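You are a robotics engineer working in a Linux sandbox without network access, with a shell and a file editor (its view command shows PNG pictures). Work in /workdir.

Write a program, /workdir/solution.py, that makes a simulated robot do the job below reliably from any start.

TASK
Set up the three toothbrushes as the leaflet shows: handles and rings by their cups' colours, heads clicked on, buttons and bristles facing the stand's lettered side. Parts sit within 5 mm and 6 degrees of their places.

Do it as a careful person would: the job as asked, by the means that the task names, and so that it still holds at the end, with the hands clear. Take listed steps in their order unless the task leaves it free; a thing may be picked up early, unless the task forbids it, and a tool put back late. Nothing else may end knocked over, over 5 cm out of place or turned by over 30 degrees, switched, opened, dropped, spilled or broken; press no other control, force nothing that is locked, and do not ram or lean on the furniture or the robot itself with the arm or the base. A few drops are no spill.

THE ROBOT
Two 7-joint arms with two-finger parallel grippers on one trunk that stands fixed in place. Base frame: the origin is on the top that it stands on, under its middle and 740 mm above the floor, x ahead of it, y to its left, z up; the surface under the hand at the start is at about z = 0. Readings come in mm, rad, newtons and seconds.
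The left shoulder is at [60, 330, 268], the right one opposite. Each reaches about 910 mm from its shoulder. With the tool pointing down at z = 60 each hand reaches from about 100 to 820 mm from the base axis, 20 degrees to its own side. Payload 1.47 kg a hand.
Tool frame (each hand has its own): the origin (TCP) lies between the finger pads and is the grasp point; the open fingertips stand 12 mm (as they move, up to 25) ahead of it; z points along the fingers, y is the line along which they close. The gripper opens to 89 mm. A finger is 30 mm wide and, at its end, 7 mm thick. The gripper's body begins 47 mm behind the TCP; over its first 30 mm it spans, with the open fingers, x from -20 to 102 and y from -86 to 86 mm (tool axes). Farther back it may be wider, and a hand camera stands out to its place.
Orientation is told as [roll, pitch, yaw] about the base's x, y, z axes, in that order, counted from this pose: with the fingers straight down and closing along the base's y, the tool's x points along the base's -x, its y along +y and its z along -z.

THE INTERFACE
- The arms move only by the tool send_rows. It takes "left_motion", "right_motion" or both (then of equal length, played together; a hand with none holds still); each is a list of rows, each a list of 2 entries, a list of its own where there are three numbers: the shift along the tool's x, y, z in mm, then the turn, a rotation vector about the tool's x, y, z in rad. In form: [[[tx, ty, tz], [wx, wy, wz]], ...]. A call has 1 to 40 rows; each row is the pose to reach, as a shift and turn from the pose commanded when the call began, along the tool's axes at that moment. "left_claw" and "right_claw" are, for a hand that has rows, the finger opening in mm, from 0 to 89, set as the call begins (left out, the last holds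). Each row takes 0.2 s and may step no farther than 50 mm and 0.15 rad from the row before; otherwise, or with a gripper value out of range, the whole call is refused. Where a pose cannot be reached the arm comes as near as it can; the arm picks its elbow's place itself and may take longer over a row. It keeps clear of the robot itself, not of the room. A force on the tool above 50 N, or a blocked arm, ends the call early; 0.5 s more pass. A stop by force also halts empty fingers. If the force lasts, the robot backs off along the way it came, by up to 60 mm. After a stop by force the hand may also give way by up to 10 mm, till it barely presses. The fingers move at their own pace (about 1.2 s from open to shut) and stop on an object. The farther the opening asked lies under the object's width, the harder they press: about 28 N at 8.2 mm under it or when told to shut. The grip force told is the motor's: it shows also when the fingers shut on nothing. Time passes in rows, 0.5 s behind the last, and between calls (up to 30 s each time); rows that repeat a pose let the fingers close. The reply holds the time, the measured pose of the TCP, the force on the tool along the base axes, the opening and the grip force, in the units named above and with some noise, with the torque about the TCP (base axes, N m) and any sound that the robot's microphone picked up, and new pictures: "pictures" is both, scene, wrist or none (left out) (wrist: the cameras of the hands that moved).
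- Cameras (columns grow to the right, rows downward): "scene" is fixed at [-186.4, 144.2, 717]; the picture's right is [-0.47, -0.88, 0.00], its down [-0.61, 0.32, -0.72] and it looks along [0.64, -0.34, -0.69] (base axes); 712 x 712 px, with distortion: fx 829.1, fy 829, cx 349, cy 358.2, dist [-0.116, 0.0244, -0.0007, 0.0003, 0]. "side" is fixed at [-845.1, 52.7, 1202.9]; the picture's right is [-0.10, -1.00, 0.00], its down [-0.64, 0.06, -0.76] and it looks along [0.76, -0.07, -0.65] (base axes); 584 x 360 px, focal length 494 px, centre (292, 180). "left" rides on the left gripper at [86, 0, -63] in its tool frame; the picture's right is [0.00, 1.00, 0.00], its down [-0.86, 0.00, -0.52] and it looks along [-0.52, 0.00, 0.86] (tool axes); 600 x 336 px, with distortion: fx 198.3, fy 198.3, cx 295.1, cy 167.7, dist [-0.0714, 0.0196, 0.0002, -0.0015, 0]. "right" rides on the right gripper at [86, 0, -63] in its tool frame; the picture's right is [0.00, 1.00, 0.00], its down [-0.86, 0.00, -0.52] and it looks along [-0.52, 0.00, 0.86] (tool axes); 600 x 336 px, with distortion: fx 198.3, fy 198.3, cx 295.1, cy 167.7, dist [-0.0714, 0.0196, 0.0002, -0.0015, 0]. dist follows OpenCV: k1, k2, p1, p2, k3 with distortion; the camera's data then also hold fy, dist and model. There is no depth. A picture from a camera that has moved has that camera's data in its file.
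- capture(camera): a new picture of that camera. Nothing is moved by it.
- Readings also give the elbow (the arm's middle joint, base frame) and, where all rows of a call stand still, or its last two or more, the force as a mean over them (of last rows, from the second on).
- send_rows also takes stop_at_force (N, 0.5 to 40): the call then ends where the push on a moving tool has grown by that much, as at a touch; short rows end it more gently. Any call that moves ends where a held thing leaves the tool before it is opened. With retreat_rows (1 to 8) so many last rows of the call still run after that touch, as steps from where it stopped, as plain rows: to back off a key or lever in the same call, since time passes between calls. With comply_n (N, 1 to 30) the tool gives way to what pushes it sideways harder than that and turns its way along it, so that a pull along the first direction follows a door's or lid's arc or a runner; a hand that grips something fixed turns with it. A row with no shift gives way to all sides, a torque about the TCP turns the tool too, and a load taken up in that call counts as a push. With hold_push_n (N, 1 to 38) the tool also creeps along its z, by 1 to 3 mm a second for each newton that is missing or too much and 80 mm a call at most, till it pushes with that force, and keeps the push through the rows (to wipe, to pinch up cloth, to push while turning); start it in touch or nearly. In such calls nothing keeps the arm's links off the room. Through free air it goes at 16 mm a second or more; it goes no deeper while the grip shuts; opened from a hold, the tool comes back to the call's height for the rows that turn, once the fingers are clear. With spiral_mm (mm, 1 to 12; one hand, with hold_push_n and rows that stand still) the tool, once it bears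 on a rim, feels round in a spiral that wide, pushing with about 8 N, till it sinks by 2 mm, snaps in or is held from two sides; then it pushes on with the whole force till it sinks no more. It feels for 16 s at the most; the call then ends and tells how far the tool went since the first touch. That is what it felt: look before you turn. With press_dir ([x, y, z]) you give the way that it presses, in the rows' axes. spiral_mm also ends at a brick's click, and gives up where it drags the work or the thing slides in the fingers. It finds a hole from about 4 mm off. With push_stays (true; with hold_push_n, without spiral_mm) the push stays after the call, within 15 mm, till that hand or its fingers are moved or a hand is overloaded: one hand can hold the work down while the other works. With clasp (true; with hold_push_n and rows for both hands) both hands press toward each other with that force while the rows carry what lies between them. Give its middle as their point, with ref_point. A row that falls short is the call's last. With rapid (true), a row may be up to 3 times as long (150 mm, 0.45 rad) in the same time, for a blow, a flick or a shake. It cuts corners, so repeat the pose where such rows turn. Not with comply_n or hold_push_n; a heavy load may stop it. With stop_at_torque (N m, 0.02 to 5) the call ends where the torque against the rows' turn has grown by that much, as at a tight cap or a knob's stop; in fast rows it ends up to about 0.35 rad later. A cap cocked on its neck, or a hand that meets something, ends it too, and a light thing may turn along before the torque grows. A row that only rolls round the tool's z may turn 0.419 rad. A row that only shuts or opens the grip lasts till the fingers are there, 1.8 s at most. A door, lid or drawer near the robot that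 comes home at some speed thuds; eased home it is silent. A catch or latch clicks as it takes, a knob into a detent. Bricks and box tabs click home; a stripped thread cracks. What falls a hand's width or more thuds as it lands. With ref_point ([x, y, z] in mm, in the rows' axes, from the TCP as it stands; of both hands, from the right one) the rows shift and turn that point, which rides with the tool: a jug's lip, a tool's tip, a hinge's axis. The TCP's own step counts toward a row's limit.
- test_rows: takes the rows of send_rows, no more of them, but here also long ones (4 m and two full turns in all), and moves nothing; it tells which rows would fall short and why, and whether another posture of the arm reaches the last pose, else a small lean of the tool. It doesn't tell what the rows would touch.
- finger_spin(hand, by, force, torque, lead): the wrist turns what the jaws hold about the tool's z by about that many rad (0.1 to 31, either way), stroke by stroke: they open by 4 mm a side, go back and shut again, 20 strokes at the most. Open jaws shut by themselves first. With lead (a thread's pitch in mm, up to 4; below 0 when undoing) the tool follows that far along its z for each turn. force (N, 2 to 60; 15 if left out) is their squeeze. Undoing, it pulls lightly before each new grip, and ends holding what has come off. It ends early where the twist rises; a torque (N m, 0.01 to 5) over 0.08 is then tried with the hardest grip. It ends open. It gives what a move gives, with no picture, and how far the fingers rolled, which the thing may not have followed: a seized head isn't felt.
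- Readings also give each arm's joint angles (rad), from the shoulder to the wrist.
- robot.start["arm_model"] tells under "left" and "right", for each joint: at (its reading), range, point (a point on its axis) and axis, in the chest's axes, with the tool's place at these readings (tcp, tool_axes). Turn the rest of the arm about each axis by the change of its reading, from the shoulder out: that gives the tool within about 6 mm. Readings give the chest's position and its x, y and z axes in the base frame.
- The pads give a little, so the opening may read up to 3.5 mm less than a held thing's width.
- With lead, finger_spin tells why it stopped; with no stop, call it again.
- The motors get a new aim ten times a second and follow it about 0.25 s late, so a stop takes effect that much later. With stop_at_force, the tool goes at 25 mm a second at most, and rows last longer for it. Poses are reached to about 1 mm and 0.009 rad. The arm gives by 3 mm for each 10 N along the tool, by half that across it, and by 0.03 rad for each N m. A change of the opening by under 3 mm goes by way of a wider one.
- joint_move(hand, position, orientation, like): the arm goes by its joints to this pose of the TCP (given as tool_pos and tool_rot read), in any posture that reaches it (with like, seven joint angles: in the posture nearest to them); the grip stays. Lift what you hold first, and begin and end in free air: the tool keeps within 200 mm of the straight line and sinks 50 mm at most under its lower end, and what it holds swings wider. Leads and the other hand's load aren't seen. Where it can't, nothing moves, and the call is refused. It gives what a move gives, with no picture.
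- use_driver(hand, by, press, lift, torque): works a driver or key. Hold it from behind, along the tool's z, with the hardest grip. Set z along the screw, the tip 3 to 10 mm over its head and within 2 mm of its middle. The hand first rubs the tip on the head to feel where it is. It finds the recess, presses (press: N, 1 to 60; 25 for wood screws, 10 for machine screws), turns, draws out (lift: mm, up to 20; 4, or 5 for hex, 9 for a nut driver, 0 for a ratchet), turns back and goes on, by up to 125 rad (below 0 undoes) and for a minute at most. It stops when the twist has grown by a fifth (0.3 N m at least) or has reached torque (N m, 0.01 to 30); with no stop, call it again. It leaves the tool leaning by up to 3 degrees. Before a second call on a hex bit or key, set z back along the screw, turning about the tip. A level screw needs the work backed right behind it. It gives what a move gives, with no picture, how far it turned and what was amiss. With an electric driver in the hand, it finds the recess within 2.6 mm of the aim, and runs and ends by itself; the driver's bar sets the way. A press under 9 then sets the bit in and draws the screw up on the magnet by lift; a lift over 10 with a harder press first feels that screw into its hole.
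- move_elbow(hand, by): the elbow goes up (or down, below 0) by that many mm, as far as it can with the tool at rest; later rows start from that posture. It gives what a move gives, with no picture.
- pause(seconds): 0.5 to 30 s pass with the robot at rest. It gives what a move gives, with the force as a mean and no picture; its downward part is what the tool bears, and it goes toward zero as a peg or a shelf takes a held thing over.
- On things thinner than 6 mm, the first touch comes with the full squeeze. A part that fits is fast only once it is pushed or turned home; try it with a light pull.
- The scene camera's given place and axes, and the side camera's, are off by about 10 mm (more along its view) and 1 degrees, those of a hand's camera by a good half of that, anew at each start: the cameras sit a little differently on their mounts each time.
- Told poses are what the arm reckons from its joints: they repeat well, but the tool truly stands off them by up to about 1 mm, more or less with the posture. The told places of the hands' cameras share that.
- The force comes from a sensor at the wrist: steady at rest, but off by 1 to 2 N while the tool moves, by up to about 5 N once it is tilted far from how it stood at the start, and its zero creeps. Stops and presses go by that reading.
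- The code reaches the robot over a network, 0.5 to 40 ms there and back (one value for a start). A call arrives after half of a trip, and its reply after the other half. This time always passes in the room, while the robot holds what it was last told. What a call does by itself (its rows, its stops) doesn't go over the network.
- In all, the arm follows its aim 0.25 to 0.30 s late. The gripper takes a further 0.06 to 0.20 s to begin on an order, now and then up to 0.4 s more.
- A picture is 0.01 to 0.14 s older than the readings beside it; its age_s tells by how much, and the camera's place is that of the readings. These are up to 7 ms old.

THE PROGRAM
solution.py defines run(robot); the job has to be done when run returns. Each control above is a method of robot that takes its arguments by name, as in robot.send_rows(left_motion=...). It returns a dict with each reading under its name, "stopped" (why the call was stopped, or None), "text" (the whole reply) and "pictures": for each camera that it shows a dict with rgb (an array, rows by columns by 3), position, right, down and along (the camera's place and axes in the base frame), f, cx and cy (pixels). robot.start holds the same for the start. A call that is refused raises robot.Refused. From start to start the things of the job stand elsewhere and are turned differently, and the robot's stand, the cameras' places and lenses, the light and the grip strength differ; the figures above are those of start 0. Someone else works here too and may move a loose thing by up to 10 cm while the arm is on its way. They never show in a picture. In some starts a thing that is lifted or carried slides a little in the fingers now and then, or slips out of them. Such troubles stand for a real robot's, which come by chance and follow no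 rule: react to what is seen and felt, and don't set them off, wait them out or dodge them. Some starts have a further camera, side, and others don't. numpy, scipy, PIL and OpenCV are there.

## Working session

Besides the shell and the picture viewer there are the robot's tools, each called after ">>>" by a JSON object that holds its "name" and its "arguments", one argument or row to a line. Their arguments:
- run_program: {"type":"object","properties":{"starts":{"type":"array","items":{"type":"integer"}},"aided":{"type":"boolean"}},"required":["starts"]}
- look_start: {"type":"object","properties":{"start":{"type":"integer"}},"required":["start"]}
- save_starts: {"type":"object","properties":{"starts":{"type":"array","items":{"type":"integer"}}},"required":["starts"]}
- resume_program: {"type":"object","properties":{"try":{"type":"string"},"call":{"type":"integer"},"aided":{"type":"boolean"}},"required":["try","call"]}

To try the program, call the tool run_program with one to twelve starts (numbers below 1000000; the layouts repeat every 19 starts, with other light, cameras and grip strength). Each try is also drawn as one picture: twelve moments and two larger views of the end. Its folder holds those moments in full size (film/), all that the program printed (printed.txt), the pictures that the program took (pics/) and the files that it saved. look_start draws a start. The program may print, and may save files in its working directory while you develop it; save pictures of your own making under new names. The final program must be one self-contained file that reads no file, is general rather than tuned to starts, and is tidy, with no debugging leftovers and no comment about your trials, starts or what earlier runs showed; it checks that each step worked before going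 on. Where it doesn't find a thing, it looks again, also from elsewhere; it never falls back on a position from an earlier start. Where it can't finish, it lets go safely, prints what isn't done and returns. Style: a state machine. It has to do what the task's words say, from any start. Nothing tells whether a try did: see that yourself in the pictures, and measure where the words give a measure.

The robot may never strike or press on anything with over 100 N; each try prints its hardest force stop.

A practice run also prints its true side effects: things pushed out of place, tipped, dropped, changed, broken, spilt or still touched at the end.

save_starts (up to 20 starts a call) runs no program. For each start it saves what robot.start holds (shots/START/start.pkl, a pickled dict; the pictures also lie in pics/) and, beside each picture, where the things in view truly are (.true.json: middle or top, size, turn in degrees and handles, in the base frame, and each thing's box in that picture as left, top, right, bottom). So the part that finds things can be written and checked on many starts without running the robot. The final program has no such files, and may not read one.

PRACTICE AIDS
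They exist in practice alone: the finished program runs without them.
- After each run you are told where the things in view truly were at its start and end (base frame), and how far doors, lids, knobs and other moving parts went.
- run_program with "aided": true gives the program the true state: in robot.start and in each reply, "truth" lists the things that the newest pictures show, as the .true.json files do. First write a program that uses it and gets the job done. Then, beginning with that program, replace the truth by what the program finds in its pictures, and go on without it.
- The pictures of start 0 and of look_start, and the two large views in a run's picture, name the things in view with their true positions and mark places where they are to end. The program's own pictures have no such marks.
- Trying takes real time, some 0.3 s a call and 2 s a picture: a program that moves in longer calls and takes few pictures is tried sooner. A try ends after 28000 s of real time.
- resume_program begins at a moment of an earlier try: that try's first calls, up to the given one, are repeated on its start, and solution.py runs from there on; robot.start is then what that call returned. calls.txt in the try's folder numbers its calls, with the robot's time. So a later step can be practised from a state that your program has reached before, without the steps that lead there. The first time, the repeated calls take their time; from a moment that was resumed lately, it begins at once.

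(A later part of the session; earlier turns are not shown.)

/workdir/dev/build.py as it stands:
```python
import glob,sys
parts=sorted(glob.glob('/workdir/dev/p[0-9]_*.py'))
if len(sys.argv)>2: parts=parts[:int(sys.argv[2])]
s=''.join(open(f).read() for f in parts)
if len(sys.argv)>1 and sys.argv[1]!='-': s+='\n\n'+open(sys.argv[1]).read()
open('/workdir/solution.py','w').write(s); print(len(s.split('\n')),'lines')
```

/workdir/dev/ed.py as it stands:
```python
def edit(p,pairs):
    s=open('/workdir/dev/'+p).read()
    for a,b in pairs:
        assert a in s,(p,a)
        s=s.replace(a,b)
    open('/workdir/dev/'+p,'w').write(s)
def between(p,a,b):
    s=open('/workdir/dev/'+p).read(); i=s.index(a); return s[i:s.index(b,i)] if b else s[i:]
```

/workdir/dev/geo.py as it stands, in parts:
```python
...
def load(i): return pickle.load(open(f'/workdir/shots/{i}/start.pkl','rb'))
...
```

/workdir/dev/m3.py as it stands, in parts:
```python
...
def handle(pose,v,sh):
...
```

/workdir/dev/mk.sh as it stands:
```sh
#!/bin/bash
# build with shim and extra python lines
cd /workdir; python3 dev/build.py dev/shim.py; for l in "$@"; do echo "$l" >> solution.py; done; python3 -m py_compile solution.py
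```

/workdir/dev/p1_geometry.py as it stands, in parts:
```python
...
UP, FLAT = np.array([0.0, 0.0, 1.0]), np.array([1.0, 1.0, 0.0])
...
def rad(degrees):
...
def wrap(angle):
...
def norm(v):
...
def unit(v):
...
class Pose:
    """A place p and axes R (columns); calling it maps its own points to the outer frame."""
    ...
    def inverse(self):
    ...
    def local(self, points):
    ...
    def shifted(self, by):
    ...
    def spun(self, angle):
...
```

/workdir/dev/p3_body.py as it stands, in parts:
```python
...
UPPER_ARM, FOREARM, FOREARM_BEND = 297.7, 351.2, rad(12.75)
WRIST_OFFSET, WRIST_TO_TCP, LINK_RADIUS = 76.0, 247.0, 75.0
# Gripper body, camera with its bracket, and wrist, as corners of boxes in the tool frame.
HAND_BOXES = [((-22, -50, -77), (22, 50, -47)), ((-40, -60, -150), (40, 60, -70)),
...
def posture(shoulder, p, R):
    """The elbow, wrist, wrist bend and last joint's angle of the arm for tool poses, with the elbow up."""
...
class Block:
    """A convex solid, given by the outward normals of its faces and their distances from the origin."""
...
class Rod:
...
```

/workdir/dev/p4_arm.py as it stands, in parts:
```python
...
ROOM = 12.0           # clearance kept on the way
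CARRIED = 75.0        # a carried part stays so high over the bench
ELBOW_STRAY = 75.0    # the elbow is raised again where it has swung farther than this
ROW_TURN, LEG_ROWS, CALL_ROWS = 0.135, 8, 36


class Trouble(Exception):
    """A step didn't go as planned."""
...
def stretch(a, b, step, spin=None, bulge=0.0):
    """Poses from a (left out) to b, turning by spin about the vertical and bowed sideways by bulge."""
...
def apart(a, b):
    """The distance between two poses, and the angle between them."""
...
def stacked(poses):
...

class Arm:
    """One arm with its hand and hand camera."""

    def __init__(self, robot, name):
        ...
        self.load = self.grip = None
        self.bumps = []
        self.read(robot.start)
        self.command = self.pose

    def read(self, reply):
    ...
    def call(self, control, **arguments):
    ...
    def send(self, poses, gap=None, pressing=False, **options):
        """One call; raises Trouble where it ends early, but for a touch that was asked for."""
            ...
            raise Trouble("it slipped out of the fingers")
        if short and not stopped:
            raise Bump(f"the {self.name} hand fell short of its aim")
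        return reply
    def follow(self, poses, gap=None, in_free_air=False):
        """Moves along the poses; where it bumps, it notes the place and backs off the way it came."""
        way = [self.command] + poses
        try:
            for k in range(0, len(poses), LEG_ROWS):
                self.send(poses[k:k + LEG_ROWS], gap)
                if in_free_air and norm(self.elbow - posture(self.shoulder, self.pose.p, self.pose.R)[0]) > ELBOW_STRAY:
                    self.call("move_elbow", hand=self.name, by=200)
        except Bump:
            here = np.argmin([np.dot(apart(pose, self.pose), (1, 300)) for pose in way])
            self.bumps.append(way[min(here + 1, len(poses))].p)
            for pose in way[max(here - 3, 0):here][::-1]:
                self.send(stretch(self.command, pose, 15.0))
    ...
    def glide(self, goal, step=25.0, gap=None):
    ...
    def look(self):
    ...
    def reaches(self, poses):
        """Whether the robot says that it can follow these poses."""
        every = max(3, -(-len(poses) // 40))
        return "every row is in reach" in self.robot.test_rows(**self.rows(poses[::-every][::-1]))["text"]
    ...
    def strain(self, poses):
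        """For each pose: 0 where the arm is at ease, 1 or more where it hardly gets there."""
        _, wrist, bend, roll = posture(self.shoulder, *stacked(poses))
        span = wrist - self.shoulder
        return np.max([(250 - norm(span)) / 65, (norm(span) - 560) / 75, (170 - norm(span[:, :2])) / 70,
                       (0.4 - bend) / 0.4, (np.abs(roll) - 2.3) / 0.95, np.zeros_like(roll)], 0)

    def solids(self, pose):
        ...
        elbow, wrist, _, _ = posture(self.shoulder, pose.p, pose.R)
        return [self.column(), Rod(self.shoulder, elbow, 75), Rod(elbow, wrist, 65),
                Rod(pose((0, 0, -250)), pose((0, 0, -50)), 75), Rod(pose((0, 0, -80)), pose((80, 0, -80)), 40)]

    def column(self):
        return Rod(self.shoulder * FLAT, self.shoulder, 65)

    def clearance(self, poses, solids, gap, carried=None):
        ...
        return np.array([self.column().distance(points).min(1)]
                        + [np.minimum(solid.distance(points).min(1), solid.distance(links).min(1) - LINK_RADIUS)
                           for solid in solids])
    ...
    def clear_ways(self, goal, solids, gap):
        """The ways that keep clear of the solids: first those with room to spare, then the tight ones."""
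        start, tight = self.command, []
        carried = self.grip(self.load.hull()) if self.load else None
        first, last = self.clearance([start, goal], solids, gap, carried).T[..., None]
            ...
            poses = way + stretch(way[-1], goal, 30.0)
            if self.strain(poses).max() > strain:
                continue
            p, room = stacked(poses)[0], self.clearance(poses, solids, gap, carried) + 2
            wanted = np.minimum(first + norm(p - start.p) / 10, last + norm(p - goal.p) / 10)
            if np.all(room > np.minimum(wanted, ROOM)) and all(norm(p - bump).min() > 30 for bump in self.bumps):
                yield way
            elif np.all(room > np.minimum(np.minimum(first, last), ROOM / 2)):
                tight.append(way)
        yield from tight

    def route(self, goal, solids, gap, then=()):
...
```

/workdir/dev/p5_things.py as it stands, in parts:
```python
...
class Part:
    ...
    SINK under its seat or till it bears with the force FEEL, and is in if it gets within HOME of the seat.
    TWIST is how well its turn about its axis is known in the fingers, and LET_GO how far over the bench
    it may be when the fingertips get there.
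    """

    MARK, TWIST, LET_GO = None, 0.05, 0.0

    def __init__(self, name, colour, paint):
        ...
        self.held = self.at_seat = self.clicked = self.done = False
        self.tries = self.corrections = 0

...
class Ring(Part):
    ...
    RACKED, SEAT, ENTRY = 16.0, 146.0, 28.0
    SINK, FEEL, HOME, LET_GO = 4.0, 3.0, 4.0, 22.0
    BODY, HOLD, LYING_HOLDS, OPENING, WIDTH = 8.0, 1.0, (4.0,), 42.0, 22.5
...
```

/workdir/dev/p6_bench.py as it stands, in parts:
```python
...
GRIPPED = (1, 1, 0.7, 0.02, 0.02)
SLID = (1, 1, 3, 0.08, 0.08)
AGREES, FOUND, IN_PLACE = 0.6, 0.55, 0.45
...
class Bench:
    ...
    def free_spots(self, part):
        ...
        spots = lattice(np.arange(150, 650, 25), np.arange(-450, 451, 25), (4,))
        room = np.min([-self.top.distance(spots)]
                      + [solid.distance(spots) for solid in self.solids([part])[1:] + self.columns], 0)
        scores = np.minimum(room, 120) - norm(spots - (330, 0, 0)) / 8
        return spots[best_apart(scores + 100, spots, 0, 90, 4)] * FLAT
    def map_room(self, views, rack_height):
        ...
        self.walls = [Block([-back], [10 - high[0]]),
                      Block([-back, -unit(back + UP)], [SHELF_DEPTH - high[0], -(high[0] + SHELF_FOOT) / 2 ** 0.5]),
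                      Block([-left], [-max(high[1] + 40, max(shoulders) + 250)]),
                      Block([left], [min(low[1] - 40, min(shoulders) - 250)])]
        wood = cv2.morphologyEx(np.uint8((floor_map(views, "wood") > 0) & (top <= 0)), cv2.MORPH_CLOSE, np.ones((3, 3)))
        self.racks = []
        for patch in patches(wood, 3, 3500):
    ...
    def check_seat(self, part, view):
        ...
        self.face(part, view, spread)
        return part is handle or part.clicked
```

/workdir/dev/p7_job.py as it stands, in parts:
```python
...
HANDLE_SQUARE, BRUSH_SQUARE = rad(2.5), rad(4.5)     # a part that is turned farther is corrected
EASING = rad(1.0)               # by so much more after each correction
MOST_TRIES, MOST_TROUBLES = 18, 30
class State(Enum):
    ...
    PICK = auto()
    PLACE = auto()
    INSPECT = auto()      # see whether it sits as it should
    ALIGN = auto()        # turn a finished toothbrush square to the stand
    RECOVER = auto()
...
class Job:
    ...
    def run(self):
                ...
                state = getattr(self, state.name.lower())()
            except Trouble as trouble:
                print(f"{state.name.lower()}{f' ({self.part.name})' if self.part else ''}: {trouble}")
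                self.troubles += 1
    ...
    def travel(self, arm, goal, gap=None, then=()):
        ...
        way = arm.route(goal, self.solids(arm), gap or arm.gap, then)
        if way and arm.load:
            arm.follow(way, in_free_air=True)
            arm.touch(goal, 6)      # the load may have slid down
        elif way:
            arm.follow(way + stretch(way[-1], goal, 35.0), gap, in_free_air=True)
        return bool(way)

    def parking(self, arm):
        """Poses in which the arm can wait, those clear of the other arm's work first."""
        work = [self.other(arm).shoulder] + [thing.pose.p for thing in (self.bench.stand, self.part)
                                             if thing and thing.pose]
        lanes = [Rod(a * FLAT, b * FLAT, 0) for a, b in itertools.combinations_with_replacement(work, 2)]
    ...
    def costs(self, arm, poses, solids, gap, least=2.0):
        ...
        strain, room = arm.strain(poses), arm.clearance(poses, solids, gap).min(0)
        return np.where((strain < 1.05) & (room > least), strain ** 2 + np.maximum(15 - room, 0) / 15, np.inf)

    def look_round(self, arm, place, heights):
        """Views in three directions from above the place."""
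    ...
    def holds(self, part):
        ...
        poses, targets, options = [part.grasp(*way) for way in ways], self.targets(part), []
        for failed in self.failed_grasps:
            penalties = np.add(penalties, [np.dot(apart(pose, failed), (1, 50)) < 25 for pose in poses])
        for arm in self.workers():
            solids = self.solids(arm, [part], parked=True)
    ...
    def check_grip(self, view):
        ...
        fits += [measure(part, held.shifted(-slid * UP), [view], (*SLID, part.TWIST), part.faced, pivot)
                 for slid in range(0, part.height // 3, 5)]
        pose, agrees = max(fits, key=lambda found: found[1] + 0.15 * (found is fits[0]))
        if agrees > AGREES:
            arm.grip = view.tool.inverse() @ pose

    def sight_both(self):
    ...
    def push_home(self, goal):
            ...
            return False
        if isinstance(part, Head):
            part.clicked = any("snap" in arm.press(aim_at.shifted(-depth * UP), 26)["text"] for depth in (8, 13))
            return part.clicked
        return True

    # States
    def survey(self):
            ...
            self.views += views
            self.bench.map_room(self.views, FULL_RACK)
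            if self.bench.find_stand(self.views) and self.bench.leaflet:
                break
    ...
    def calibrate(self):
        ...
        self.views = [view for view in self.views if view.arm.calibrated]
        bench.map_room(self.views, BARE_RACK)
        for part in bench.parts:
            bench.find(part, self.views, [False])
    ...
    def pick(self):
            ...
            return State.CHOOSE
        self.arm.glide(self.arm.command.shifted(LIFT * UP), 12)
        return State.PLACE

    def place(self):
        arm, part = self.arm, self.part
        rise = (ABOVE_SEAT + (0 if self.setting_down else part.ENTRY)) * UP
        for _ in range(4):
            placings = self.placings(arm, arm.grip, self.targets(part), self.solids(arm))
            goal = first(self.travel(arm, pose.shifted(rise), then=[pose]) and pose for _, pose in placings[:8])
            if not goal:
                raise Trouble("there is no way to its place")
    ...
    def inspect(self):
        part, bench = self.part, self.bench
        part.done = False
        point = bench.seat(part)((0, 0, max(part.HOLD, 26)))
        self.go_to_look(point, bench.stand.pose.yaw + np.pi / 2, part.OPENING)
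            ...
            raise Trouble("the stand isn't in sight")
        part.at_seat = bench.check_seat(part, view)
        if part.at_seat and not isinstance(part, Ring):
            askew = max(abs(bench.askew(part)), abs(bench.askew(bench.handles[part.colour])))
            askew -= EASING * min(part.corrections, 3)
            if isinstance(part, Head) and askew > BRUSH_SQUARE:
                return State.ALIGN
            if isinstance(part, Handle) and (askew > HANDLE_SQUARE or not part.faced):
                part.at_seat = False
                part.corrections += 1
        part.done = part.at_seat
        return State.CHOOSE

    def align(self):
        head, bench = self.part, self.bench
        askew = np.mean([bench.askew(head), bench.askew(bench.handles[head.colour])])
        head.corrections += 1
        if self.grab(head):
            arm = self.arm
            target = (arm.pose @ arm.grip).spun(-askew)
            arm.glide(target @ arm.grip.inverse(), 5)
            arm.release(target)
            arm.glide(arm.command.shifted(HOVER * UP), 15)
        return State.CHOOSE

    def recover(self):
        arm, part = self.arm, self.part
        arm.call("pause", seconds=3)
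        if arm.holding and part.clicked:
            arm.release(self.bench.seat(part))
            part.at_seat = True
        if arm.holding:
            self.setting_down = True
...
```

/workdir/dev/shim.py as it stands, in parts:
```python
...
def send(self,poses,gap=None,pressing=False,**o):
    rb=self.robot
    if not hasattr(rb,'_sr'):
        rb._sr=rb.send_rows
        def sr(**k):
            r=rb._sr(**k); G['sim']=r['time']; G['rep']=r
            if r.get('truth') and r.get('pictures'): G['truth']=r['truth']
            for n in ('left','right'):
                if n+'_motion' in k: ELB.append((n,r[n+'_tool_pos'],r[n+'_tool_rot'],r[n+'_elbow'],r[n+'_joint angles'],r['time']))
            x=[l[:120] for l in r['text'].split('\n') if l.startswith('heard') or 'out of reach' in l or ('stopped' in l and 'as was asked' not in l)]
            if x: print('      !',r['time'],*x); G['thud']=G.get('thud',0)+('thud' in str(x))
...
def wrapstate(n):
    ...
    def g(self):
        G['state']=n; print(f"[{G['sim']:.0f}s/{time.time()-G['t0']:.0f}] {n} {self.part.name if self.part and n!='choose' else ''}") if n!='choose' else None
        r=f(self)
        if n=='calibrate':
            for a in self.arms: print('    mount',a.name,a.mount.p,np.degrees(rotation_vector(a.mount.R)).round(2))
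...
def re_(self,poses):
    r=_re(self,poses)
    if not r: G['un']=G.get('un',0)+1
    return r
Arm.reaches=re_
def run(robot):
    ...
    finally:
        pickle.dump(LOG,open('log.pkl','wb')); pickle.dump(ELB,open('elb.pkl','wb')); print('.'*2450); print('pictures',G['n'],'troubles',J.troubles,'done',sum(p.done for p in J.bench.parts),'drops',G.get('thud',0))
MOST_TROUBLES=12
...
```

View /tmp/a.png

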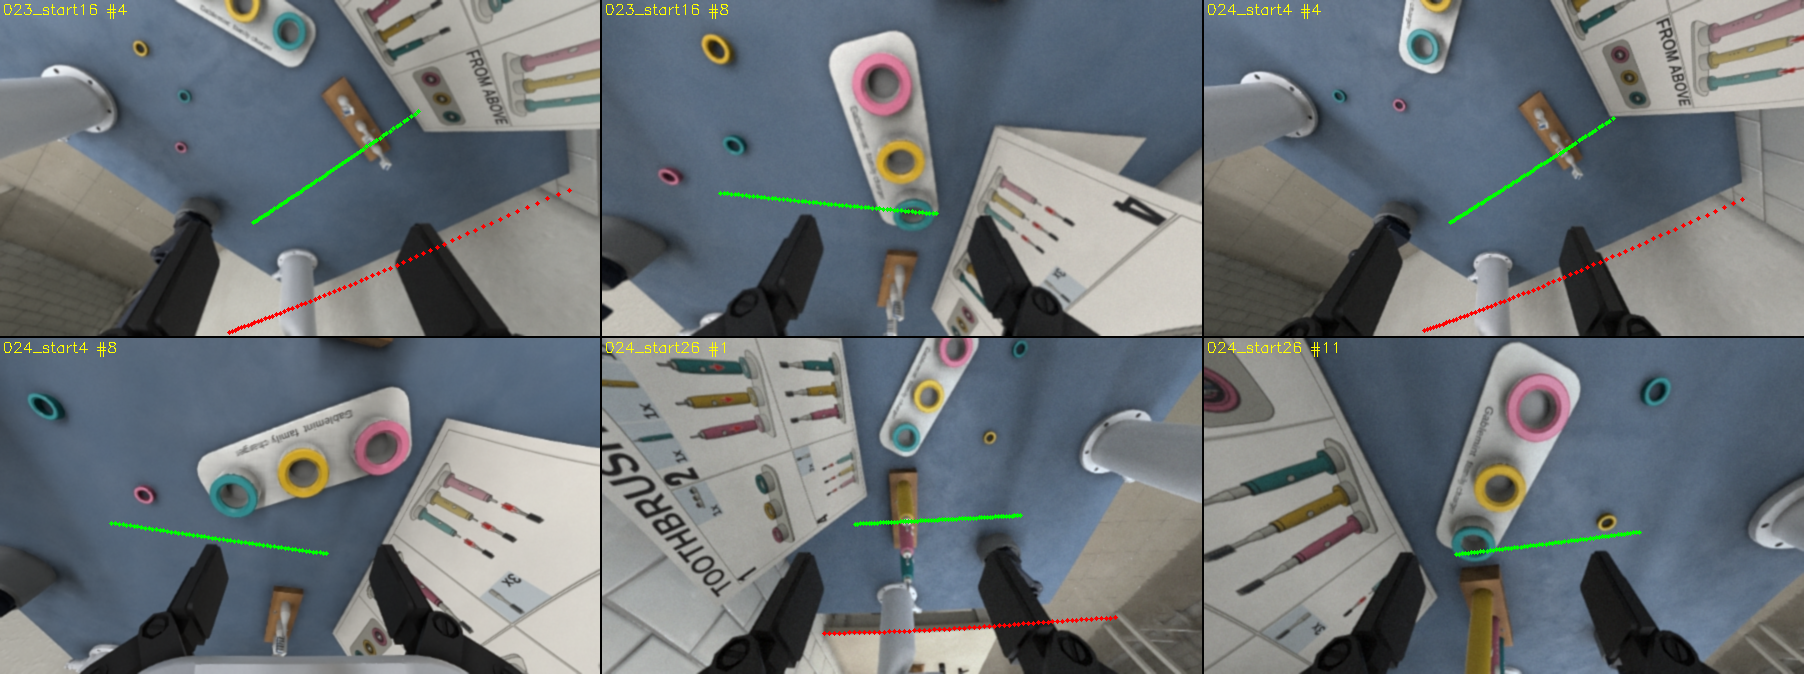

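```bash
cd /workdir && cp -r dev dev_024 && python3 - <<'E'
exec(open('/workdir/dev/ed.py').read())
edit('p3_body.py',[("WRIST_OFFSET, WRIST_TO_TCP, LINK_RADIUS = 76.0, 247.0, 75.0\n",
"WRIST_OFFSET, WRIST_TO_TCP = 76.0, 247.0\nFOREARM_RADII = np.linspace(105, 75, 6)     # from the elbow to the wrist\n")])
edit('p4_arm.py',[
("""ELBOW_STRAY = 75.0    # the elbow is raised again where it has swung farther than this
""","""ELBOW_STRAY = 75.0    # the elbow is raised again where it has swung farther than this
NEAR_WALL = 200.0     # with the elbow so near to a wall, the arm goes in short legs
"""),
("""class Arm:
""",'''def separations(poses, marks):
    """For each mark and pose: how far apart they are, with a turn by 1 degree counting as 1 mm."""
    p, R = stacked(poses)
    return np.reshape([norm(p - mark.p) + 40 * norm((R - mark.R).reshape(-1, 9)) for mark in marks], (-1, len(poses)))


class Arm:
'''),
("""        self.bumps = []
""","""        self.walls = []                    # the upright ones, that behind the bench first
        self.bumps, self.missed = [], []   # where it bumped, and where it was going then
"""),
("""        if short and not stopped:
""","""        if "thud" in reply["text"]:
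            raise Trouble("something fell")
        if short and not stopped:
"""),
("""        way = [self.command] + poses
        try:
            for k in range(0, len(poses), LEG_ROWS):
                self.send(poses[k:k + LEG_ROWS], gap)
                if in_free_air and norm(self.elbow - posture(self.shoulder, self.pose.p, self.pose.R)[0]) > ELBOW_STRAY:
                    self.call("move_elbow", hand=self.name, by=200)
        except Bump:
            here = np.argmin([np.dot(apart(pose, self.pose), (1, 300)) for pose in way])
            self.bumps.append(way[min(here + 1, len(poses))].p)
""","""        way, sent = [self.command] + poses, 0
        try:
            while sent < len(poses):
                cramped = in_free_air and any(wall.distance(self.elbow) < NEAR_WALL for wall in self.walls)
                leg = poses[sent:sent + (3 if cramped else LEG_ROWS)]
                self.send(leg, gap)
                sent += len(leg)
                stray = norm(self.elbow - posture(self.shoulder, self.pose.p, self.pose.R)[0])
                if in_free_air and stray > ELBOW_STRAY / (1 + cramped):
                    self.call("move_elbow", hand=self.name, by=200)
        except Bump:
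            here = np.argmin(separations(way, [self.pose]))
            self.bumps.append(way[min(here + 1, len(poses))])
"""),
("every = max(3, -(-len(poses) // 40))","every = -(-len(poses) // 40)"),
("""        _, wrist, bend, roll = posture(self.shoulder, *stacked(poses))
        span = wrist - self.shoulder
        return np.max([(250 - norm(span)) / 65, (norm(span) - 560) / 75, (170 - norm(span[:, :2])) / 70,
                       (0.4 - bend) / 0.4, (np.abs(roll) - 2.3) / 0.95, np.zeros_like(roll)], 0)
""","""        elbow, wrist, bend, roll = posture(self.shoulder, *stacked(poses))
        span = wrist - self.shoulder
        return np.max([(250 - norm(span)) / 65, (norm(span) - 560) / 75, (170 - norm(span[:, :2])) / 70,
                       (0.4 - bend) / 0.4, (np.abs(roll) - 2.3) / 0.95, np.zeros_like(roll),
                       *((250 - wall.distance(elbow)) / 70 for wall in self.walls[:1])], 0)
"""),
("return [self.column(), Rod(self.shoulder, elbow, 75),","return [self.column(85), Rod(self.shoulder, elbow, 75),"),
("""    def column(self):
        return Rod(self.shoulder * FLAT, self.shoulder, 65)
""","""    def column(self, radius=65):
        return Rod(self.shoulder * FLAT, self.shoulder, radius)
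"""),
("solid.distance(links).min(1) - LINK_RADIUS)","(solid.distance(links) - FOREARM_RADII).min(1))"),
('''        """The ways that keep clear of the solids: first those with room to spare, then the tight ones."""
        start, tight = self.command, []
''','''        """The ways that keep clear of the solids: first those that leave room for the load to slide down,
        then those with some room to spare, then the tight ones."""
        start, low, tight = self.command, [], []
        slide = self.load.SLIDE * (norm((goal.p - start.p) * FLAT) > 110) if self.load else 0
'''),
("""            if self.strain(poses).max() > strain:
                continue
""","""            bumps = separations([start] + poses, self.bumps)
            if self.strain(poses).max() > strain or np.any(bumps < np.minimum(bumps[:, :1] - 2, 30)):
                continue
"""),
("""            if np.all(room > np.minimum(wanted, ROOM)) and all(norm(p - bump).min() > 30 for bump in self.bumps):
                yield way
            elif np.all(room > np.minimum(np.minimum(first, last), ROOM / 2)):
                tight.append(way)
        yield from tight
""","""            sunk = [pose.shifted(-slide * UP) for pose in way if pose.p[2] > way[-1].p[2] - 1]
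            if not np.all(room > np.minimum(wanted, ROOM)):
                tight += [way] * bool(np.all(room > np.minimum(np.minimum(first, last), ROOM / 2)))
            elif slide and self.clearance(sunk, solids, gap, carried).min() < 0:
                low.append(way)
            else:
                yield way
        yield from low + tight
"""),
])
edit('p5_things.py',[
("""    TWIST is how well its turn about its axis is known in the fingers, and LET_GO how far over the bench
    it may be when the fingertips get there.
""","""    In the fingers its turn about its axis is known to TWIST, and it can slide down by SLIDE without
    falling. LET_GO is how far over the bench it may be when the fingertips get there.
"""),
("MARK, TWIST, LET_GO = None, 0.05, 0.0","MARK, TWIST, SLIDE, LET_GO = None, 0.05, 45, 0.0"),
("self.tries = self.corrections = 0","self.tries = self.corrections = self.presses = 0"),
("SINK, FEEL, HOME, LET_GO = 4.0, 3.0, 4.0, 22.0","SINK, FEEL, HOME, SLIDE, LET_GO = 4.0, 3.0, 4.0, 0, 22.0"),
])
edit('p6_bench.py',[
("SLID = (1, 1, 3, 0.08, 0.08)","SLID = (1, 1, 3, 0.02, 0.02)"),
("""        room = np.min([-self.top.distance(spots)]
                      + [solid.distance(spots) for solid in self.solids([part])[1:] + self.columns], 0)
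""","""        room = np.min([-self.top.distance(spots)] + [column.distance(spots) - 90 for column in self.columns]
                      + [solid.distance(spots) for solid in self.solids([part])[1:]], 0)
"""),
("""        return part is handle or part.clicked""",
"""        part.clicked |= part.presses > 1 and part.pose.p[2] < seat.p[2] + 2.5
        return part is handle or part.presses > 0"""),
])
edit('p7_job.py',[
("""    PLACE = auto()
""","""    CARRY = auto()        # take it to high above its place, and see whether it has slid
    PLACE = auto()
"""),
("    ALIGN = auto()        # turn a finished toothbrush square to the stand","    ADJUST = auto()       # turn it square where it sits, and press a head that hasn't clicked"),
("""        if way and arm.load:
            arm.follow(way, in_free_air=True)
            arm.touch(goal, 6)      # the load may have slid down
        elif way:
            arm.follow(way + stretch(way[-1], goal, 35.0), gap, in_free_air=True)
        return bool(way)
""","""        try:
            if way and arm.load:
                arm.follow(way, in_free_air=True)
                arm.touch(goal, 6)      # the load may have slid down
            elif way:
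                arm.follow(way + stretch(way[-1], goal, 35.0), gap, in_free_air=True)
        except Bump:
            arm.missed += [goal, *then]
            raise
        return bool(way)
"""),
("""        return np.where((strain < 1.05) & (room > least), strain ** 2 + np.maximum(15 - room, 0) / 15, np.inf)
""","""        costs = strain ** 2 + np.maximum(15 - room, 0) / 15 + 2 * np.sum(separations(poses, arm.missed) < 40, 0)
        return np.where((strain < 1.05) & (room > least), costs, np.inf)
"""),
("""        for failed in self.failed_grasps:
            penalties = np.add(penalties, [np.dot(apart(pose, failed), (1, 50)) < 25 for pose in poses])
""","""        penalties = penalties + np.sum(separations(poses, self.failed_grasps) < 27, 0)
"""),
("""                 for slid in range(0, part.height // 3, 5)]
        pose, agrees = max(fits, key=lambda found: found[1] + 0.15 * (found is fits[0]))
        if agrees > AGREES:
            arm.grip = view.tool.inverse() @ pose
""","""                 for slid in range(0, part.SLIDE + 1, 5)]
        pose, agrees = max(fits, key=lambda found: found[1] + 0.15 * (found is fits[0]))
        if agrees > AGREES:
            arm.grip = view.tool.inverse() @ pose
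        slid = held.p[2] - pose.p[2] > 15 and agrees > IN_PLACE
        if isinstance(part, Head) and not self.setting_down and (slid or fits[0][1] < 0.3 and agrees < AGREES):
            raise Trouble("it hangs too loosely in the fingers to be pressed on")
"""),
("""        if isinstance(part, Head):
            part.clicked = any("snap" in arm.press(aim_at.shifted(-depth * UP), 26)["text"] for depth in (8, 13))
            return part.clicked
        return True
""",'''        return self.click(aim_at) if isinstance(part, Head) else True

    def click(self, goal):
        """Presses the held head down; true if it snaps on or bears on the handle."""
        for depth in (8, 13):
            reply = self.arm.press(goal.shifted(-depth * UP), 26)
            self.part.clicked = "snap" in reply["text"]
            if self.part.clicked or depth == 13 and self.arm.pose.p[2] > goal.p[2] - 9:
                self.part.presses += 1
                return True
        return False

    def approach(self, rise):
        """Brings the held part above a place for it; returns the tool's pose for that place."""
        placings = self.placings(self.arm, self.arm.grip, self.targets(self.part), self.solids(self.arm))
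        return first(self.travel(self.arm, pose.shifted(rise), then=[pose]) and pose for _, pose in placings[:8])
'''),
("""        bench.map_room(self.views, BARE_RACK)
""","""        self.map_room(BARE_RACK)
"""),
("""            self.bench.map_room(self.views, FULL_RACK)
""","""            self.map_room(FULL_RACK)
"""),
("""    def look_round(self""","""    def map_room(self, rack_height):
        self.bench.map_room(self.views, rack_height)
        for arm in self.arms:
            arm.walls = self.bench.walls[:3]

    def look_round(self"""),
("""        self.arm.glide(self.arm.command.shifted(LIFT * UP), 12)
        return State.PLACE
""","""        self.arm.glide(self.arm.command.shifted(LIFT * UP), 12)
        return State.CARRY if self.part.SLIDE and not self.setting_down else State.PLACE

    def carry(self):
        if self.approach((ABOVE_SEAT + self.part.ENTRY + self.part.SLIDE) * UP):
            self.check_grip(self.arm.look())
        return State.PLACE
"""),
("""            placings = self.placings(arm, arm.grip, self.targets(part), self.solids(arm))
            goal = first(self.travel(arm, pose.shifted(rise), then=[pose]) and pose for _, pose in placings[:8])
""","""            goal = self.approach(rise)
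"""),
("""        part.at_seat = bench.check_seat(part, view)
        if part.at_seat and not isinstance(part, Ring):
            askew = max(abs(bench.askew(part)), abs(bench.askew(bench.handles[part.colour])))
            askew -= EASING * min(part.corrections, 3)
            if isinstance(part, Head) and askew > BRUSH_SQUARE:
                return State.ALIGN
            if isinstance(part, Handle) and (askew > HANDLE_SQUARE or not part.faced):
                part.at_seat = False
                part.corrections += 1
        part.done = part.at_seat
        return State.CHOOSE

    def align(self):
        head, bench = self.part, self.bench
        askew = np.mean([bench.askew(head), bench.askew(bench.handles[head.colour])])
        head.corrections += 1
        if self.grab(head):
            arm = self.arm
            target = (arm.pose @ arm.grip).spun(-askew)
            arm.glide(target @ arm.grip.inverse(), 5)
            arm.release(target)
            arm.glide(arm.command.shifted(HOVER * UP), 15)
        return State.CHOOSE
""","""        part.at_seat = bench.check_seat(part, view)
        if not part.at_seat:
            return State.CHOOSE
        askew = max(abs(bench.askew(part)), abs(bench.askew(handle))) - EASING * min(part.corrections, 3)
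        if isinstance(part, Ring):
            handle.done &= askew < BRUSH_SQUARE
        elif part is handle and (not part.faced or askew > MOST_ADJUSTED):
            part.at_seat = False
        elif askew > HANDLE_SQUARE if part is handle else askew > BRUSH_SQUARE or not part.clicked:
            return State.ADJUST
        part.done = part.at_seat
        return State.CHOOSE

    def adjust(self):
        part, bench = self.part, self.bench
        lag = wrap(bench.handles[part.colour].pose.yaw - part.pose.yaw) * part.clicked    # these two turn as one
        part.corrections += 1
        if self.grab(part):
            arm = self.arm
            held = arm.pose @ arm.grip
            target = held.spun(wrap(bench.stand.pose.yaw - held.yaw) - lag / 2)
            arm.glide(target @ arm.grip.inverse(), 5)
            if isinstance(part, Head) and not part.clicked:
                self.click(Pose(target.p * FLAT + part.SEAT * UP, target.R) @ arm.grip.inverse())
            arm.release(target)
            arm.glide(arm.command.shifted(HOVER * UP), 15)
        return State.CHOOSE
"""),
("""        part, bench = self.part, self.bench
        part.done = False
""","""        part, bench = self.part, self.bench
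        part.done, handle = False, bench.handles[part.colour]
"""),
("""EASING = rad(1.0) ""","""MOST_ADJUSTED = rad(20.0)       # a handle that is turned farther is lifted out and put in anew
EASING = rad(1.0) """),
("""        arm.call("pause", seconds=3)
        if arm.holding and part.clicked:
""","""        arm.call("pause", seconds=3)
        if isinstance(part, Head) and not part.presses:
            self.bench.rings[part.colour].done = False
        if arm.holding and part.presses:
"""),
])
edit('p6_bench.py',[("""                      Block([-back, -unit(back + UP)], [SHELF_DEPTH - high[0], -(high[0] + SHELF_FOOT) / 2 ** 0.5]),
                      Block([-left], [-max(high[1] + 40, max(shoulders) + 250)]),
                      Block([left], [min(low[1] - 40, min(shoulders) - 250)])]
""","""                      Block([-left], [-max(high[1] + 40, max(shoulders) + 250)]),
                      Block([left], [min(low[1] - 40, min(shoulders) - 250)]),
                      Block([-back, -unit(back + UP)], [SHELF_DEPTH - high[0], -(high[0] + SHELF_FOOT) / 2 ** 0.5])]
""")])
E
cat > /tmp/g3.py <<'E'
__name__='x'
exec(open('/workdir/dev/t16.py').read())
for J,a,part,v,held,t in held_views(sorted(glob.glob('runs/0[12]*'))[int(sys.argv[1])::2]):
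    if not isinstance(part,Head) or held.tilt>.5 or np.degrees(np.arccos(-v.tool.R[2,2]))>40: continue
    part.held=True; pivot=min(held.local(v.tool.p)[2],part.height-4)
    f=[measure(part,held,[v],(*GRIPPED,part.TWIST),True,pivot)]+[measure(part,held.shifted(-s*UP),[v],(*SLID,part.TWIST),True,pivot) for s in range(0,46,5)]
    p,ag=max(f,key=lambda x:x[1]+.15*(x is f[0])); far=max(x[1] for x in f if held.p[2]-x[0].p[2]>15)
    print('%.2f far %.2f best %.2f slid %.1f true %.1f'%(f[0][1],far,ag,held.p[2]-p.p[2],held((0,0,39.5))[2]-t['centre'][2]),v.d[5:],v.k)
E
(python3 /tmp/g3.py 0 > /tmp/o0 & python3 /tmp/g3.py 1 > /tmp/o1; wait); cat /tmp/o0 /tmp/o1 | sort | head -12; cat /tmp/o0 /tmp/o1 | sort -k3 | tail -4; cat /tmp/o0 /tmp/o1 | awk '$7>2||$7<-2'
```

```text
0.18 far 0.74 best 0.74 slid 43.1 true 45.3 024_start19 48
0.52 far 0.25 best 0.52 slid -0.5 true 0.4 023_start15 37
0.52 far 0.28 best 0.52 slid -0.6 true 0.3 019_start3 44
0.53 far 0.36 best 0.53 slid -0.3 true 0.8 023_start14 37
0.57 far 0.34 best 0.57 slid -0.3 true 0.3 023_start9 37
0.59 far 0.21 best 0.59 slid -0.1 true -0.0 023_start11 71
0.59 far 0.33 best 0.59 slid 1.0 true 1.5 023_start13 51
0.60 far 0.40 best 0.60 slid -0.8 true -0.3 021_start6 43
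0.61 far 0.31 best 0.61 slid -0.1 true 0.3 023_start16 41
0.62 far 0.42 best 0.62 slid -0.4 true 0.2 023_start15 42
0.63 far 0.24 best 0.63 slid -0.8 true -0.3 023_start12 37
0.64 far 0.37 best 0.64 slid -0.5 true 0.1 023_start10 37
0.90 far 0.52 best 0.90 slid -0.2 true 0.6 023_start13 47
0.88 far 0.59 best 0.88 slid -0.1 true 0.4 024_start25 41
0.72 far 0.60 best 0.72 slid 0.0 true 1.3 024_start23 42
0.18 far 0.74 best 0.74 slid 43.1 true 45.3 024_start19 48
0.67 far 0.48 best 0.87 slid 2.6 true 2.5 024_start19 44
0.18 far 0.74 best 0.74 slid 43.1 true 45.3 024_start19 48
```

```bash
cd /workdir && python3 - <<'E'
exec(open('/workdir/dev/ed.py').read())
edit('p7_job.py',[
("""        slid = held.p[2] - pose.p[2] > 15 and agrees > IN_PLACE
        if isinstance(part, Head) and not self.setting_down and (slid or fits[0][1] < 0.3 and agrees < AGREES):
""","""        loose = agrees < 0.3 or pose.local(view.tool.p)[2] > part.HOLD + 15
        if loose and isinstance(part, Head) and not self.setting_down:
"""),
("""                self.part.presses += 1
                return True
""","""                self.part.at_seat = True
                self.part.presses += 1
                return True
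"""),
("if arm.holding and part.presses:","if arm.holding and part.at_seat:"),
("""            except Trouble as trouble:
                print(f"{state""","""            except Exception as trouble:    # whatever goes wrong, the run ends in FINISH
                print(f"{state"""),
("""        except Trouble as trouble:
            print(f"finish""","""        except Exception as trouble:
            print(f"finish"""),
("""        self.arm.glide(self.arm.command.shifted(LIFT * UP), 12)
""","""        self.part.presses = 0
        self.arm.glide(self.arm.command.shifted(LIFT * UP), 12)
"""),
])
s=open('dev/shim.py').read()
s=s.replace("""        r=f(self)
""","""        try: r=f(self)
        except Trouble: raise
        except Exception:
            import traceback; print(traceback.format_exc()); raise
""")
s=s.replace("""    r=_re(self,poses)
    if not r: G['un']=G.get('un',0)+1
""","""    rb=self.robot
    if not hasattr(rb,'_tr'):
        rb._tr=rb.test_rows
        def tr(**k):
            t=time.time(); r=rb._tr(**k); G['tt']=G.get('tt',0)+time.time()-t; G['tn']=G.get('tn',0)+1; G['txt']=r['text']; return r
        rb.test_rows=tr
    r=_re(self,poses)
    if not r: G['un']=G.get('un',0)+1; G.setdefault('why',[]).append((self.name,G['sim'],G['txt'][:400],[(p.p,p.R) for p in poses]))
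""")
s=s.replace("pickle.dump(ELB,open('elb.pkl','wb'));","pickle.dump(ELB,open('elb.pkl','wb')); pickle.dump(G.get('why',[]),open('why.pkl','wb'));")
s=s.replace("'drops',G.get('thud',0))","'drops',G.get('thud',0),'tests',G.get('tn'),len(G.get('why',[])),round(G.get('tt',0)),'real',round(time.time()-G['t0']))")
open('dev/shim.py','w').write(s)
E
bash dev/mk.sh
```

```text
1912 lines
```

>>> {"name": "run_program", "arguments": {
  "starts": [19,22,23,24,26,27,28,29,30,31,32,33],
  "aided": true
}}

```text
start 19: the program ran to its end; ended at 760 s after 531 calls; force stops 0; side effects: none; picture: runs/025_start19/film.png
truly, at the start (base frame, mm): charging stand middle [430.0, -117.0, 17.0], turned -99.0 degrees; pink toothbrush handle middle [269.0, 78.0, 88.0], turned -15.0 degrees; pink ring middle [511.0, -245.0, 4.0], turned -56.0 degrees; yellow toothbrush handle middle [318.0, 28.0, 88.0], turned -70.0 degrees; yellow ring middle [228.0, -176.0, 4.0], turned -40.0 degrees; teal toothbrush handle middle [219.0, 127.0, 88.0], turned -35.0 degrees; teal ring middle [257.0, -235.0, 4.0], turned -79.0 degrees; brush head middle [592.0, -248.0, 52.0], turned -65.0 degrees; brush head middle [636.0, -291.0, 52.0], turned -30.0 degrees; brush head middle [678.0, -334.0, 52.0], turned -10.0 degrees; leaflet middle [642.0, 26.0, 133.0], turned -45.0 degrees
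truly, at the end (base frame, mm): charging stand middle [430.0, -117.0, 17.0], turned -99.0 degrees; pink toothbrush handle middle [448.0, -43.0, 91.0], turned -99.0 degrees; pink ring middle [449.0, -43.0, 150.0], turned 50.0 degrees; yellow toothbrush handle middle [436.0, -118.0, 91.0], turned -99.0 degrees; yellow ring middle [437.0, -118.0, 150.0], turned 144.0 degrees; teal toothbrush handle middle [424.0, -194.0, 91.0], turned -99.0 degrees; teal ring middle [424.0, -193.0, 150.0], turned 47.0 degrees; brush head middle [435.0, -118.0, 194.0], turned -98.0 degrees; brush head middle [447.0, -43.0, 194.0], turned -99.0 degrees; brush head middle [423.0, -193.0, 194.0], turned -99.0 degrees
.............................................................................................................................................................................................................................................................................................................................................................................................................................................................................................................................................................................................................................................................................................................................................................................................................................................................................................................................................................................................................................................................................................................................................................................................................................................................................................................................................................................................................................................................................................................................................................................................................................................................................................................................................................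........................................................................................................................................................................................................................................................................................................................................................................................................................................................................................................................................................................................................................................................................................................................................................................
pictures 57 troubles 0 done 9 drops 0 tests 92 3 80 real 1073

start 22: the program ran to its end; ended at 650 s after 439 calls; force stops 0; side effects: none; picture: runs/025_start22/film.png
truly, at the start (base frame, mm): charging stand middle [414.0, -88.0, 17.0], turned -98.0 degrees; pink toothbrush handle middle [445.0, 165.0, 88.0], turned -60.0 degrees; pink ring middle [293.0, -169.0, 4.0], turned -138.0 degrees; yellow toothbrush handle middle [445.0, 95.0, 88.0], turned -115.0 degrees; yellow ring middle [304.0, 93.0, 4.0], turned -102.0 degrees; teal toothbrush handle middle [445.0, 235.0, 88.0], turned -80.0 degrees; teal ring middle [228.0, -68.0, 4.0], turned -14.0 degrees; brush head middle [443.0, -294.0, 52.0], turned -110.0 degrees; brush head middle [443.0, -355.0, 52.0], turned -75.0 degrees; brush head middle [444.0, -416.0, 52.0], turned -55.0 degrees; leaflet middle [640.0, -225.0, 133.0], turned -83.0 degrees
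truly, at the end (base frame, mm): charging stand middle [414.0, -88.0, 17.0], turned -98.0 degrees; pink toothbrush handle middle [432.0, -14.0, 91.0], turned -98.0 degrees; pink ring middle [432.0, -14.0, 150.0], turned 10.0 degrees; yellow toothbrush handle middle [420.0, -90.0, 91.0], turned -98.0 degrees; yellow ring middle [421.0, -90.0, 150.0], turned -171.0 degrees; teal toothbrush handle middle [410.0, -164.0, 91.0], turned -97.0 degrees; teal ring middle [410.0, -164.0, 150.0], turned 156.0 degrees; brush head middle [419.0, -90.0, 194.0], turned -98.0 degrees; brush head middle [430.0, -13.0, 194.0], turned -97.0 degrees; brush head middle [408.0, -164.0, 194.0], turned -98.0 degrees; leaflet middle [640.0, -225.0, 133.0], turned -83.0 degrees
..................................................................................................................................................................................................................................................................................................................................................................................................................................................................................................................................................................................................................................................................................................................................................................................................................................................................................................................................................................................................................................................................................................................................................................................................................................................................................................................................................................................................................................................................................................................................................................................................................................................................................................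....................................................................................................................................................................................................................................................................................................................................................................................................................................................................................................................................................................................................................................................................................................................................................................................................................................
pictures 59 troubles 0 done 9 drops 0 tests 90 0 73 real 925

start 23: the program ran to its end; ended at 986 s after 690 calls; force stops 0; side effects: none; picture: runs/025_start23/film.png
truly, at the start (base frame, mm): charging stand middle [424.0, 255.0, 17.0], turned -151.0 degrees; pink toothbrush handle middle [445.0, 465.0, 88.0], turned -60.0 degrees; pink ring middle [245.0, 181.0, 4.0], turned -178.0 degrees; yellow toothbrush handle middle [445.0, 395.0, 88.0], turned -115.0 degrees; yellow ring middle [294.0, 392.0, 4.0], turned -30.0 degrees; teal toothbrush handle middle [445.0, 535.0, 88.0], turned -80.0 degrees; teal ring middle [168.0, 267.0, 4.0], turned -50.0 degrees; brush head middle [443.0, 6.0, 52.0], turned -110.0 degrees; brush head middle [443.0, -55.0, 52.0], turned -75.0 degrees; brush head middle [444.0, -116.0, 52.0], turned -55.0 degrees; leaflet middle [655.0, 114.0, 133.0], turned -90.0 degrees
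truly, at the end (base frame, mm): charging stand middle [424.0, 255.0, 17.0], turned -151.0 degrees; pink toothbrush handle middle [493.0, 286.0, 91.0], turned -149.0 degrees; pink ring middle [493.0, 286.0, 150.0], turned -143.0 degrees; yellow toothbrush handle middle [427.0, 249.0, 91.0], turned -150.0 degrees; yellow ring middle [427.0, 249.0, 150.0], turned -59.0 degrees; teal toothbrush handle middle [361.0, 213.0, 91.0], turned -150.0 degrees; teal ring middle [361.0, 214.0, 150.0], turned 8.0 degrees; brush head middle [426.0, 250.0, 194.0], turned -150.0 degrees; brush head middle [493.0, 287.0, 194.0], turned -152.0 degrees; brush head middle [361.0, 214.0, 194.0], turned -150.0 degrees
............................................................................................................................................................................................................................................................................................................................................................................................................................................................................................................................................................................................................................................................................................................................................................................................................................................................................................................................................................................................................................................................................................................................................................................................................................................................................................................................................................................................................................................................................................................................................................................................................................................................................................................................................................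......................................................................................................................................................................................................................................................................................................................................................................................................................................................................................................................................................................................................................................................................................................................................................................
pictures 82 troubles 3 done 9 drops 2 tests 156 28 128 real 1372

start 24: the program ran to its end; ended at 462 s after 353 calls; force stops 0; side effects: tb pink is still touched; picture: runs/025_start24/film.png
truly, at the start (base frame, mm): charging stand middle [286.0, -102.0, 17.0], turned 17.0 degrees; pink toothbrush handle middle [127.0, 148.0, 88.0], turned -15.0 degrees; pink ring middle [206.0, -258.0, 4.0], turned -79.0 degrees; yellow toothbrush handle middle [177.0, 99.0, 88.0], turned -70.0 degrees; yellow ring middle [213.0, 35.0, 4.0], turned -40.0 degrees; teal toothbrush handle middle [78.0, 198.0, 88.0], turned -35.0 degrees; teal ring middle [130.0, -168.0, 4.0], turned 131.0 degrees; brush head middle [451.0, -177.0, 52.0], turned -65.0 degrees; brush head middle [494.0, -221.0, 52.0], turned -30.0 degrees; brush head middle [537.0, -263.0, 52.0], turned -10.0 degrees; leaflet middle [522.0, 35.0, 133.0], turned -38.0 degrees
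truly, at the end (base frame, mm): charging stand middle [286.0, -102.0, 17.0], turned 17.0 degrees; pink toothbrush handle middle [63.0, 61.0, 53.0], turned -12.0 degrees; pink ring middle [206.0, -258.0, 4.0], turned -79.0 degrees; yellow toothbrush handle middle [285.0, -96.0, 91.0], turned 16.0 degrees; yellow ring middle [213.0, 35.0, 4.0], turned -40.0 degrees; teal toothbrush handle middle [78.0, 198.0, 88.0], turned -35.0 degrees; teal ring middle [130.0, -168.0, 4.0], turned 131.0 degrees; brush head middle [451.0, -177.0, 52.0], turned -65.0 degrees; brush head middle [494.0, -221.0, 52.0], turned -30.0 degrees; brush head middle [537.0, -263.0, 52.0], turned -10.0 degrees; leaflet middle [522.0, 35.0, 133.0], turned -38.0 degrees
................................................................................................................................................................................................................................................................................................................................................................................................................................................................................................................................................................................................................................................................................................................................................................................................................................................................................................................................................................................................................................................................................................................................................................................................................................................................................................................................................................................................................................................................................................................................................................................................................................................................................................................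.....................................................................................................................................................................................................................................................................................................................................................................................................................................................................................................................................................................................................................................................................................................................................................................................................................
pictures 30 troubles 12 done 1 drops 0 tests 67 0 70 real 688

start 26: the program ran to its end; ended at 1219 s after 835 calls; force stops 0; side effects: none; picture: runs/025_start26/film.png
truly, at the start (base frame, mm): charging stand middle [408.0, -119.0, 17.0], turned 104.0 degrees; pink toothbrush handle middle [269.0, 78.0, 88.0], turned -15.0 degrees; pink ring middle [527.0, -245.0, 4.0], turned 104.0 degrees; yellow toothbrush handle middle [318.0, 28.0, 88.0], turned -70.0 degrees; yellow ring middle [260.0, -155.0, 4.0], turned 125.0 degrees; teal toothbrush handle middle [219.0, 127.0, 88.0], turned -35.0 degrees; teal ring middle [342.0, -274.0, 4.0], turned -29.0 degrees; brush head middle [592.0, -248.0, 52.0], turned -65.0 degrees; brush head middle [636.0, -291.0, 52.0], turned -30.0 degrees; brush head middle [678.0, -334.0, 52.0], turned -10.0 degrees; leaflet middle [574.0, 33.0, 133.0], turned -43.0 degrees
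truly, at the end (base frame, mm): charging stand middle [408.0, -119.0, 17.0], turned 104.0 degrees; pink toothbrush handle middle [421.0, -193.0, 91.0], turned 104.0 degrees; pink ring middle [421.0, -193.0, 150.0], turned 79.0 degrees; yellow toothbrush handle middle [402.0, -120.0, 91.0], turned 105.0 degrees; yellow ring middle [403.0, -120.0, 150.0], turned 112.0 degrees; teal toothbrush handle middle [383.0, -47.0, 91.0], turned 105.0 degrees; teal ring middle [383.0, -47.0, 150.0], turned -138.0 degrees; brush head middle [325.0, 251.0, 40.0], turned -155.0 degrees; brush head middle [385.0, -47.0, 194.0], turned 104.0 degrees; brush head middle [422.0, -193.0, 194.0], turned 104.0 degrees; leaflet middle [574.0, 33.0, 133.0], turned -43.0 degrees
.................................................................................................................................................................................................................................................................................................................................................................................................................................................................................................................................................................................................................................................................................................................................................................................................................................................................................................................................................................................................................................................................................................................................................................................................................................................................................................................................................................................................................................................................................................................................................................................................................................................................................................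.................................................................................................................................................................................................................................................................................................................................................................................................................................................................................................................................................................................................................................................................................................................................................................................................................................
pictures 110 troubles 9 done 7 drops 0 tests 177 0 150 real 1608

start 27: the program ran to its end; ended at 952 s after 672 calls; force stops 0; side effects: none; picture: runs/025_start27/film.png
truly, at the start (base frame, mm): charging stand middle [345.0, 186.0, 17.0], turned -179.0 degrees; pink toothbrush handle middle [395.0, 415.0, 88.0], turned -60.0 degrees; pink ring middle [207.0, 81.0, 4.0], turned 34.0 degrees; yellow toothbrush handle middle [395.0, 345.0, 88.0], turned -115.0 degrees; yellow ring middle [235.0, 339.0, 4.0], turned 31.0 degrees; teal toothbrush handle middle [395.0, 485.0, 88.0], turned -80.0 degrees; teal ring middle [151.0, 182.0, 4.0], turned 45.0 degrees; brush head middle [393.0, -44.0, 52.0], turned -110.0 degrees; brush head middle [393.0, -105.0, 52.0], turned -75.0 degrees; brush head middle [394.0, -166.0, 52.0], turned -55.0 degrees; leaflet middle [590.0, -25.0, 133.0], turned -90.0 degrees
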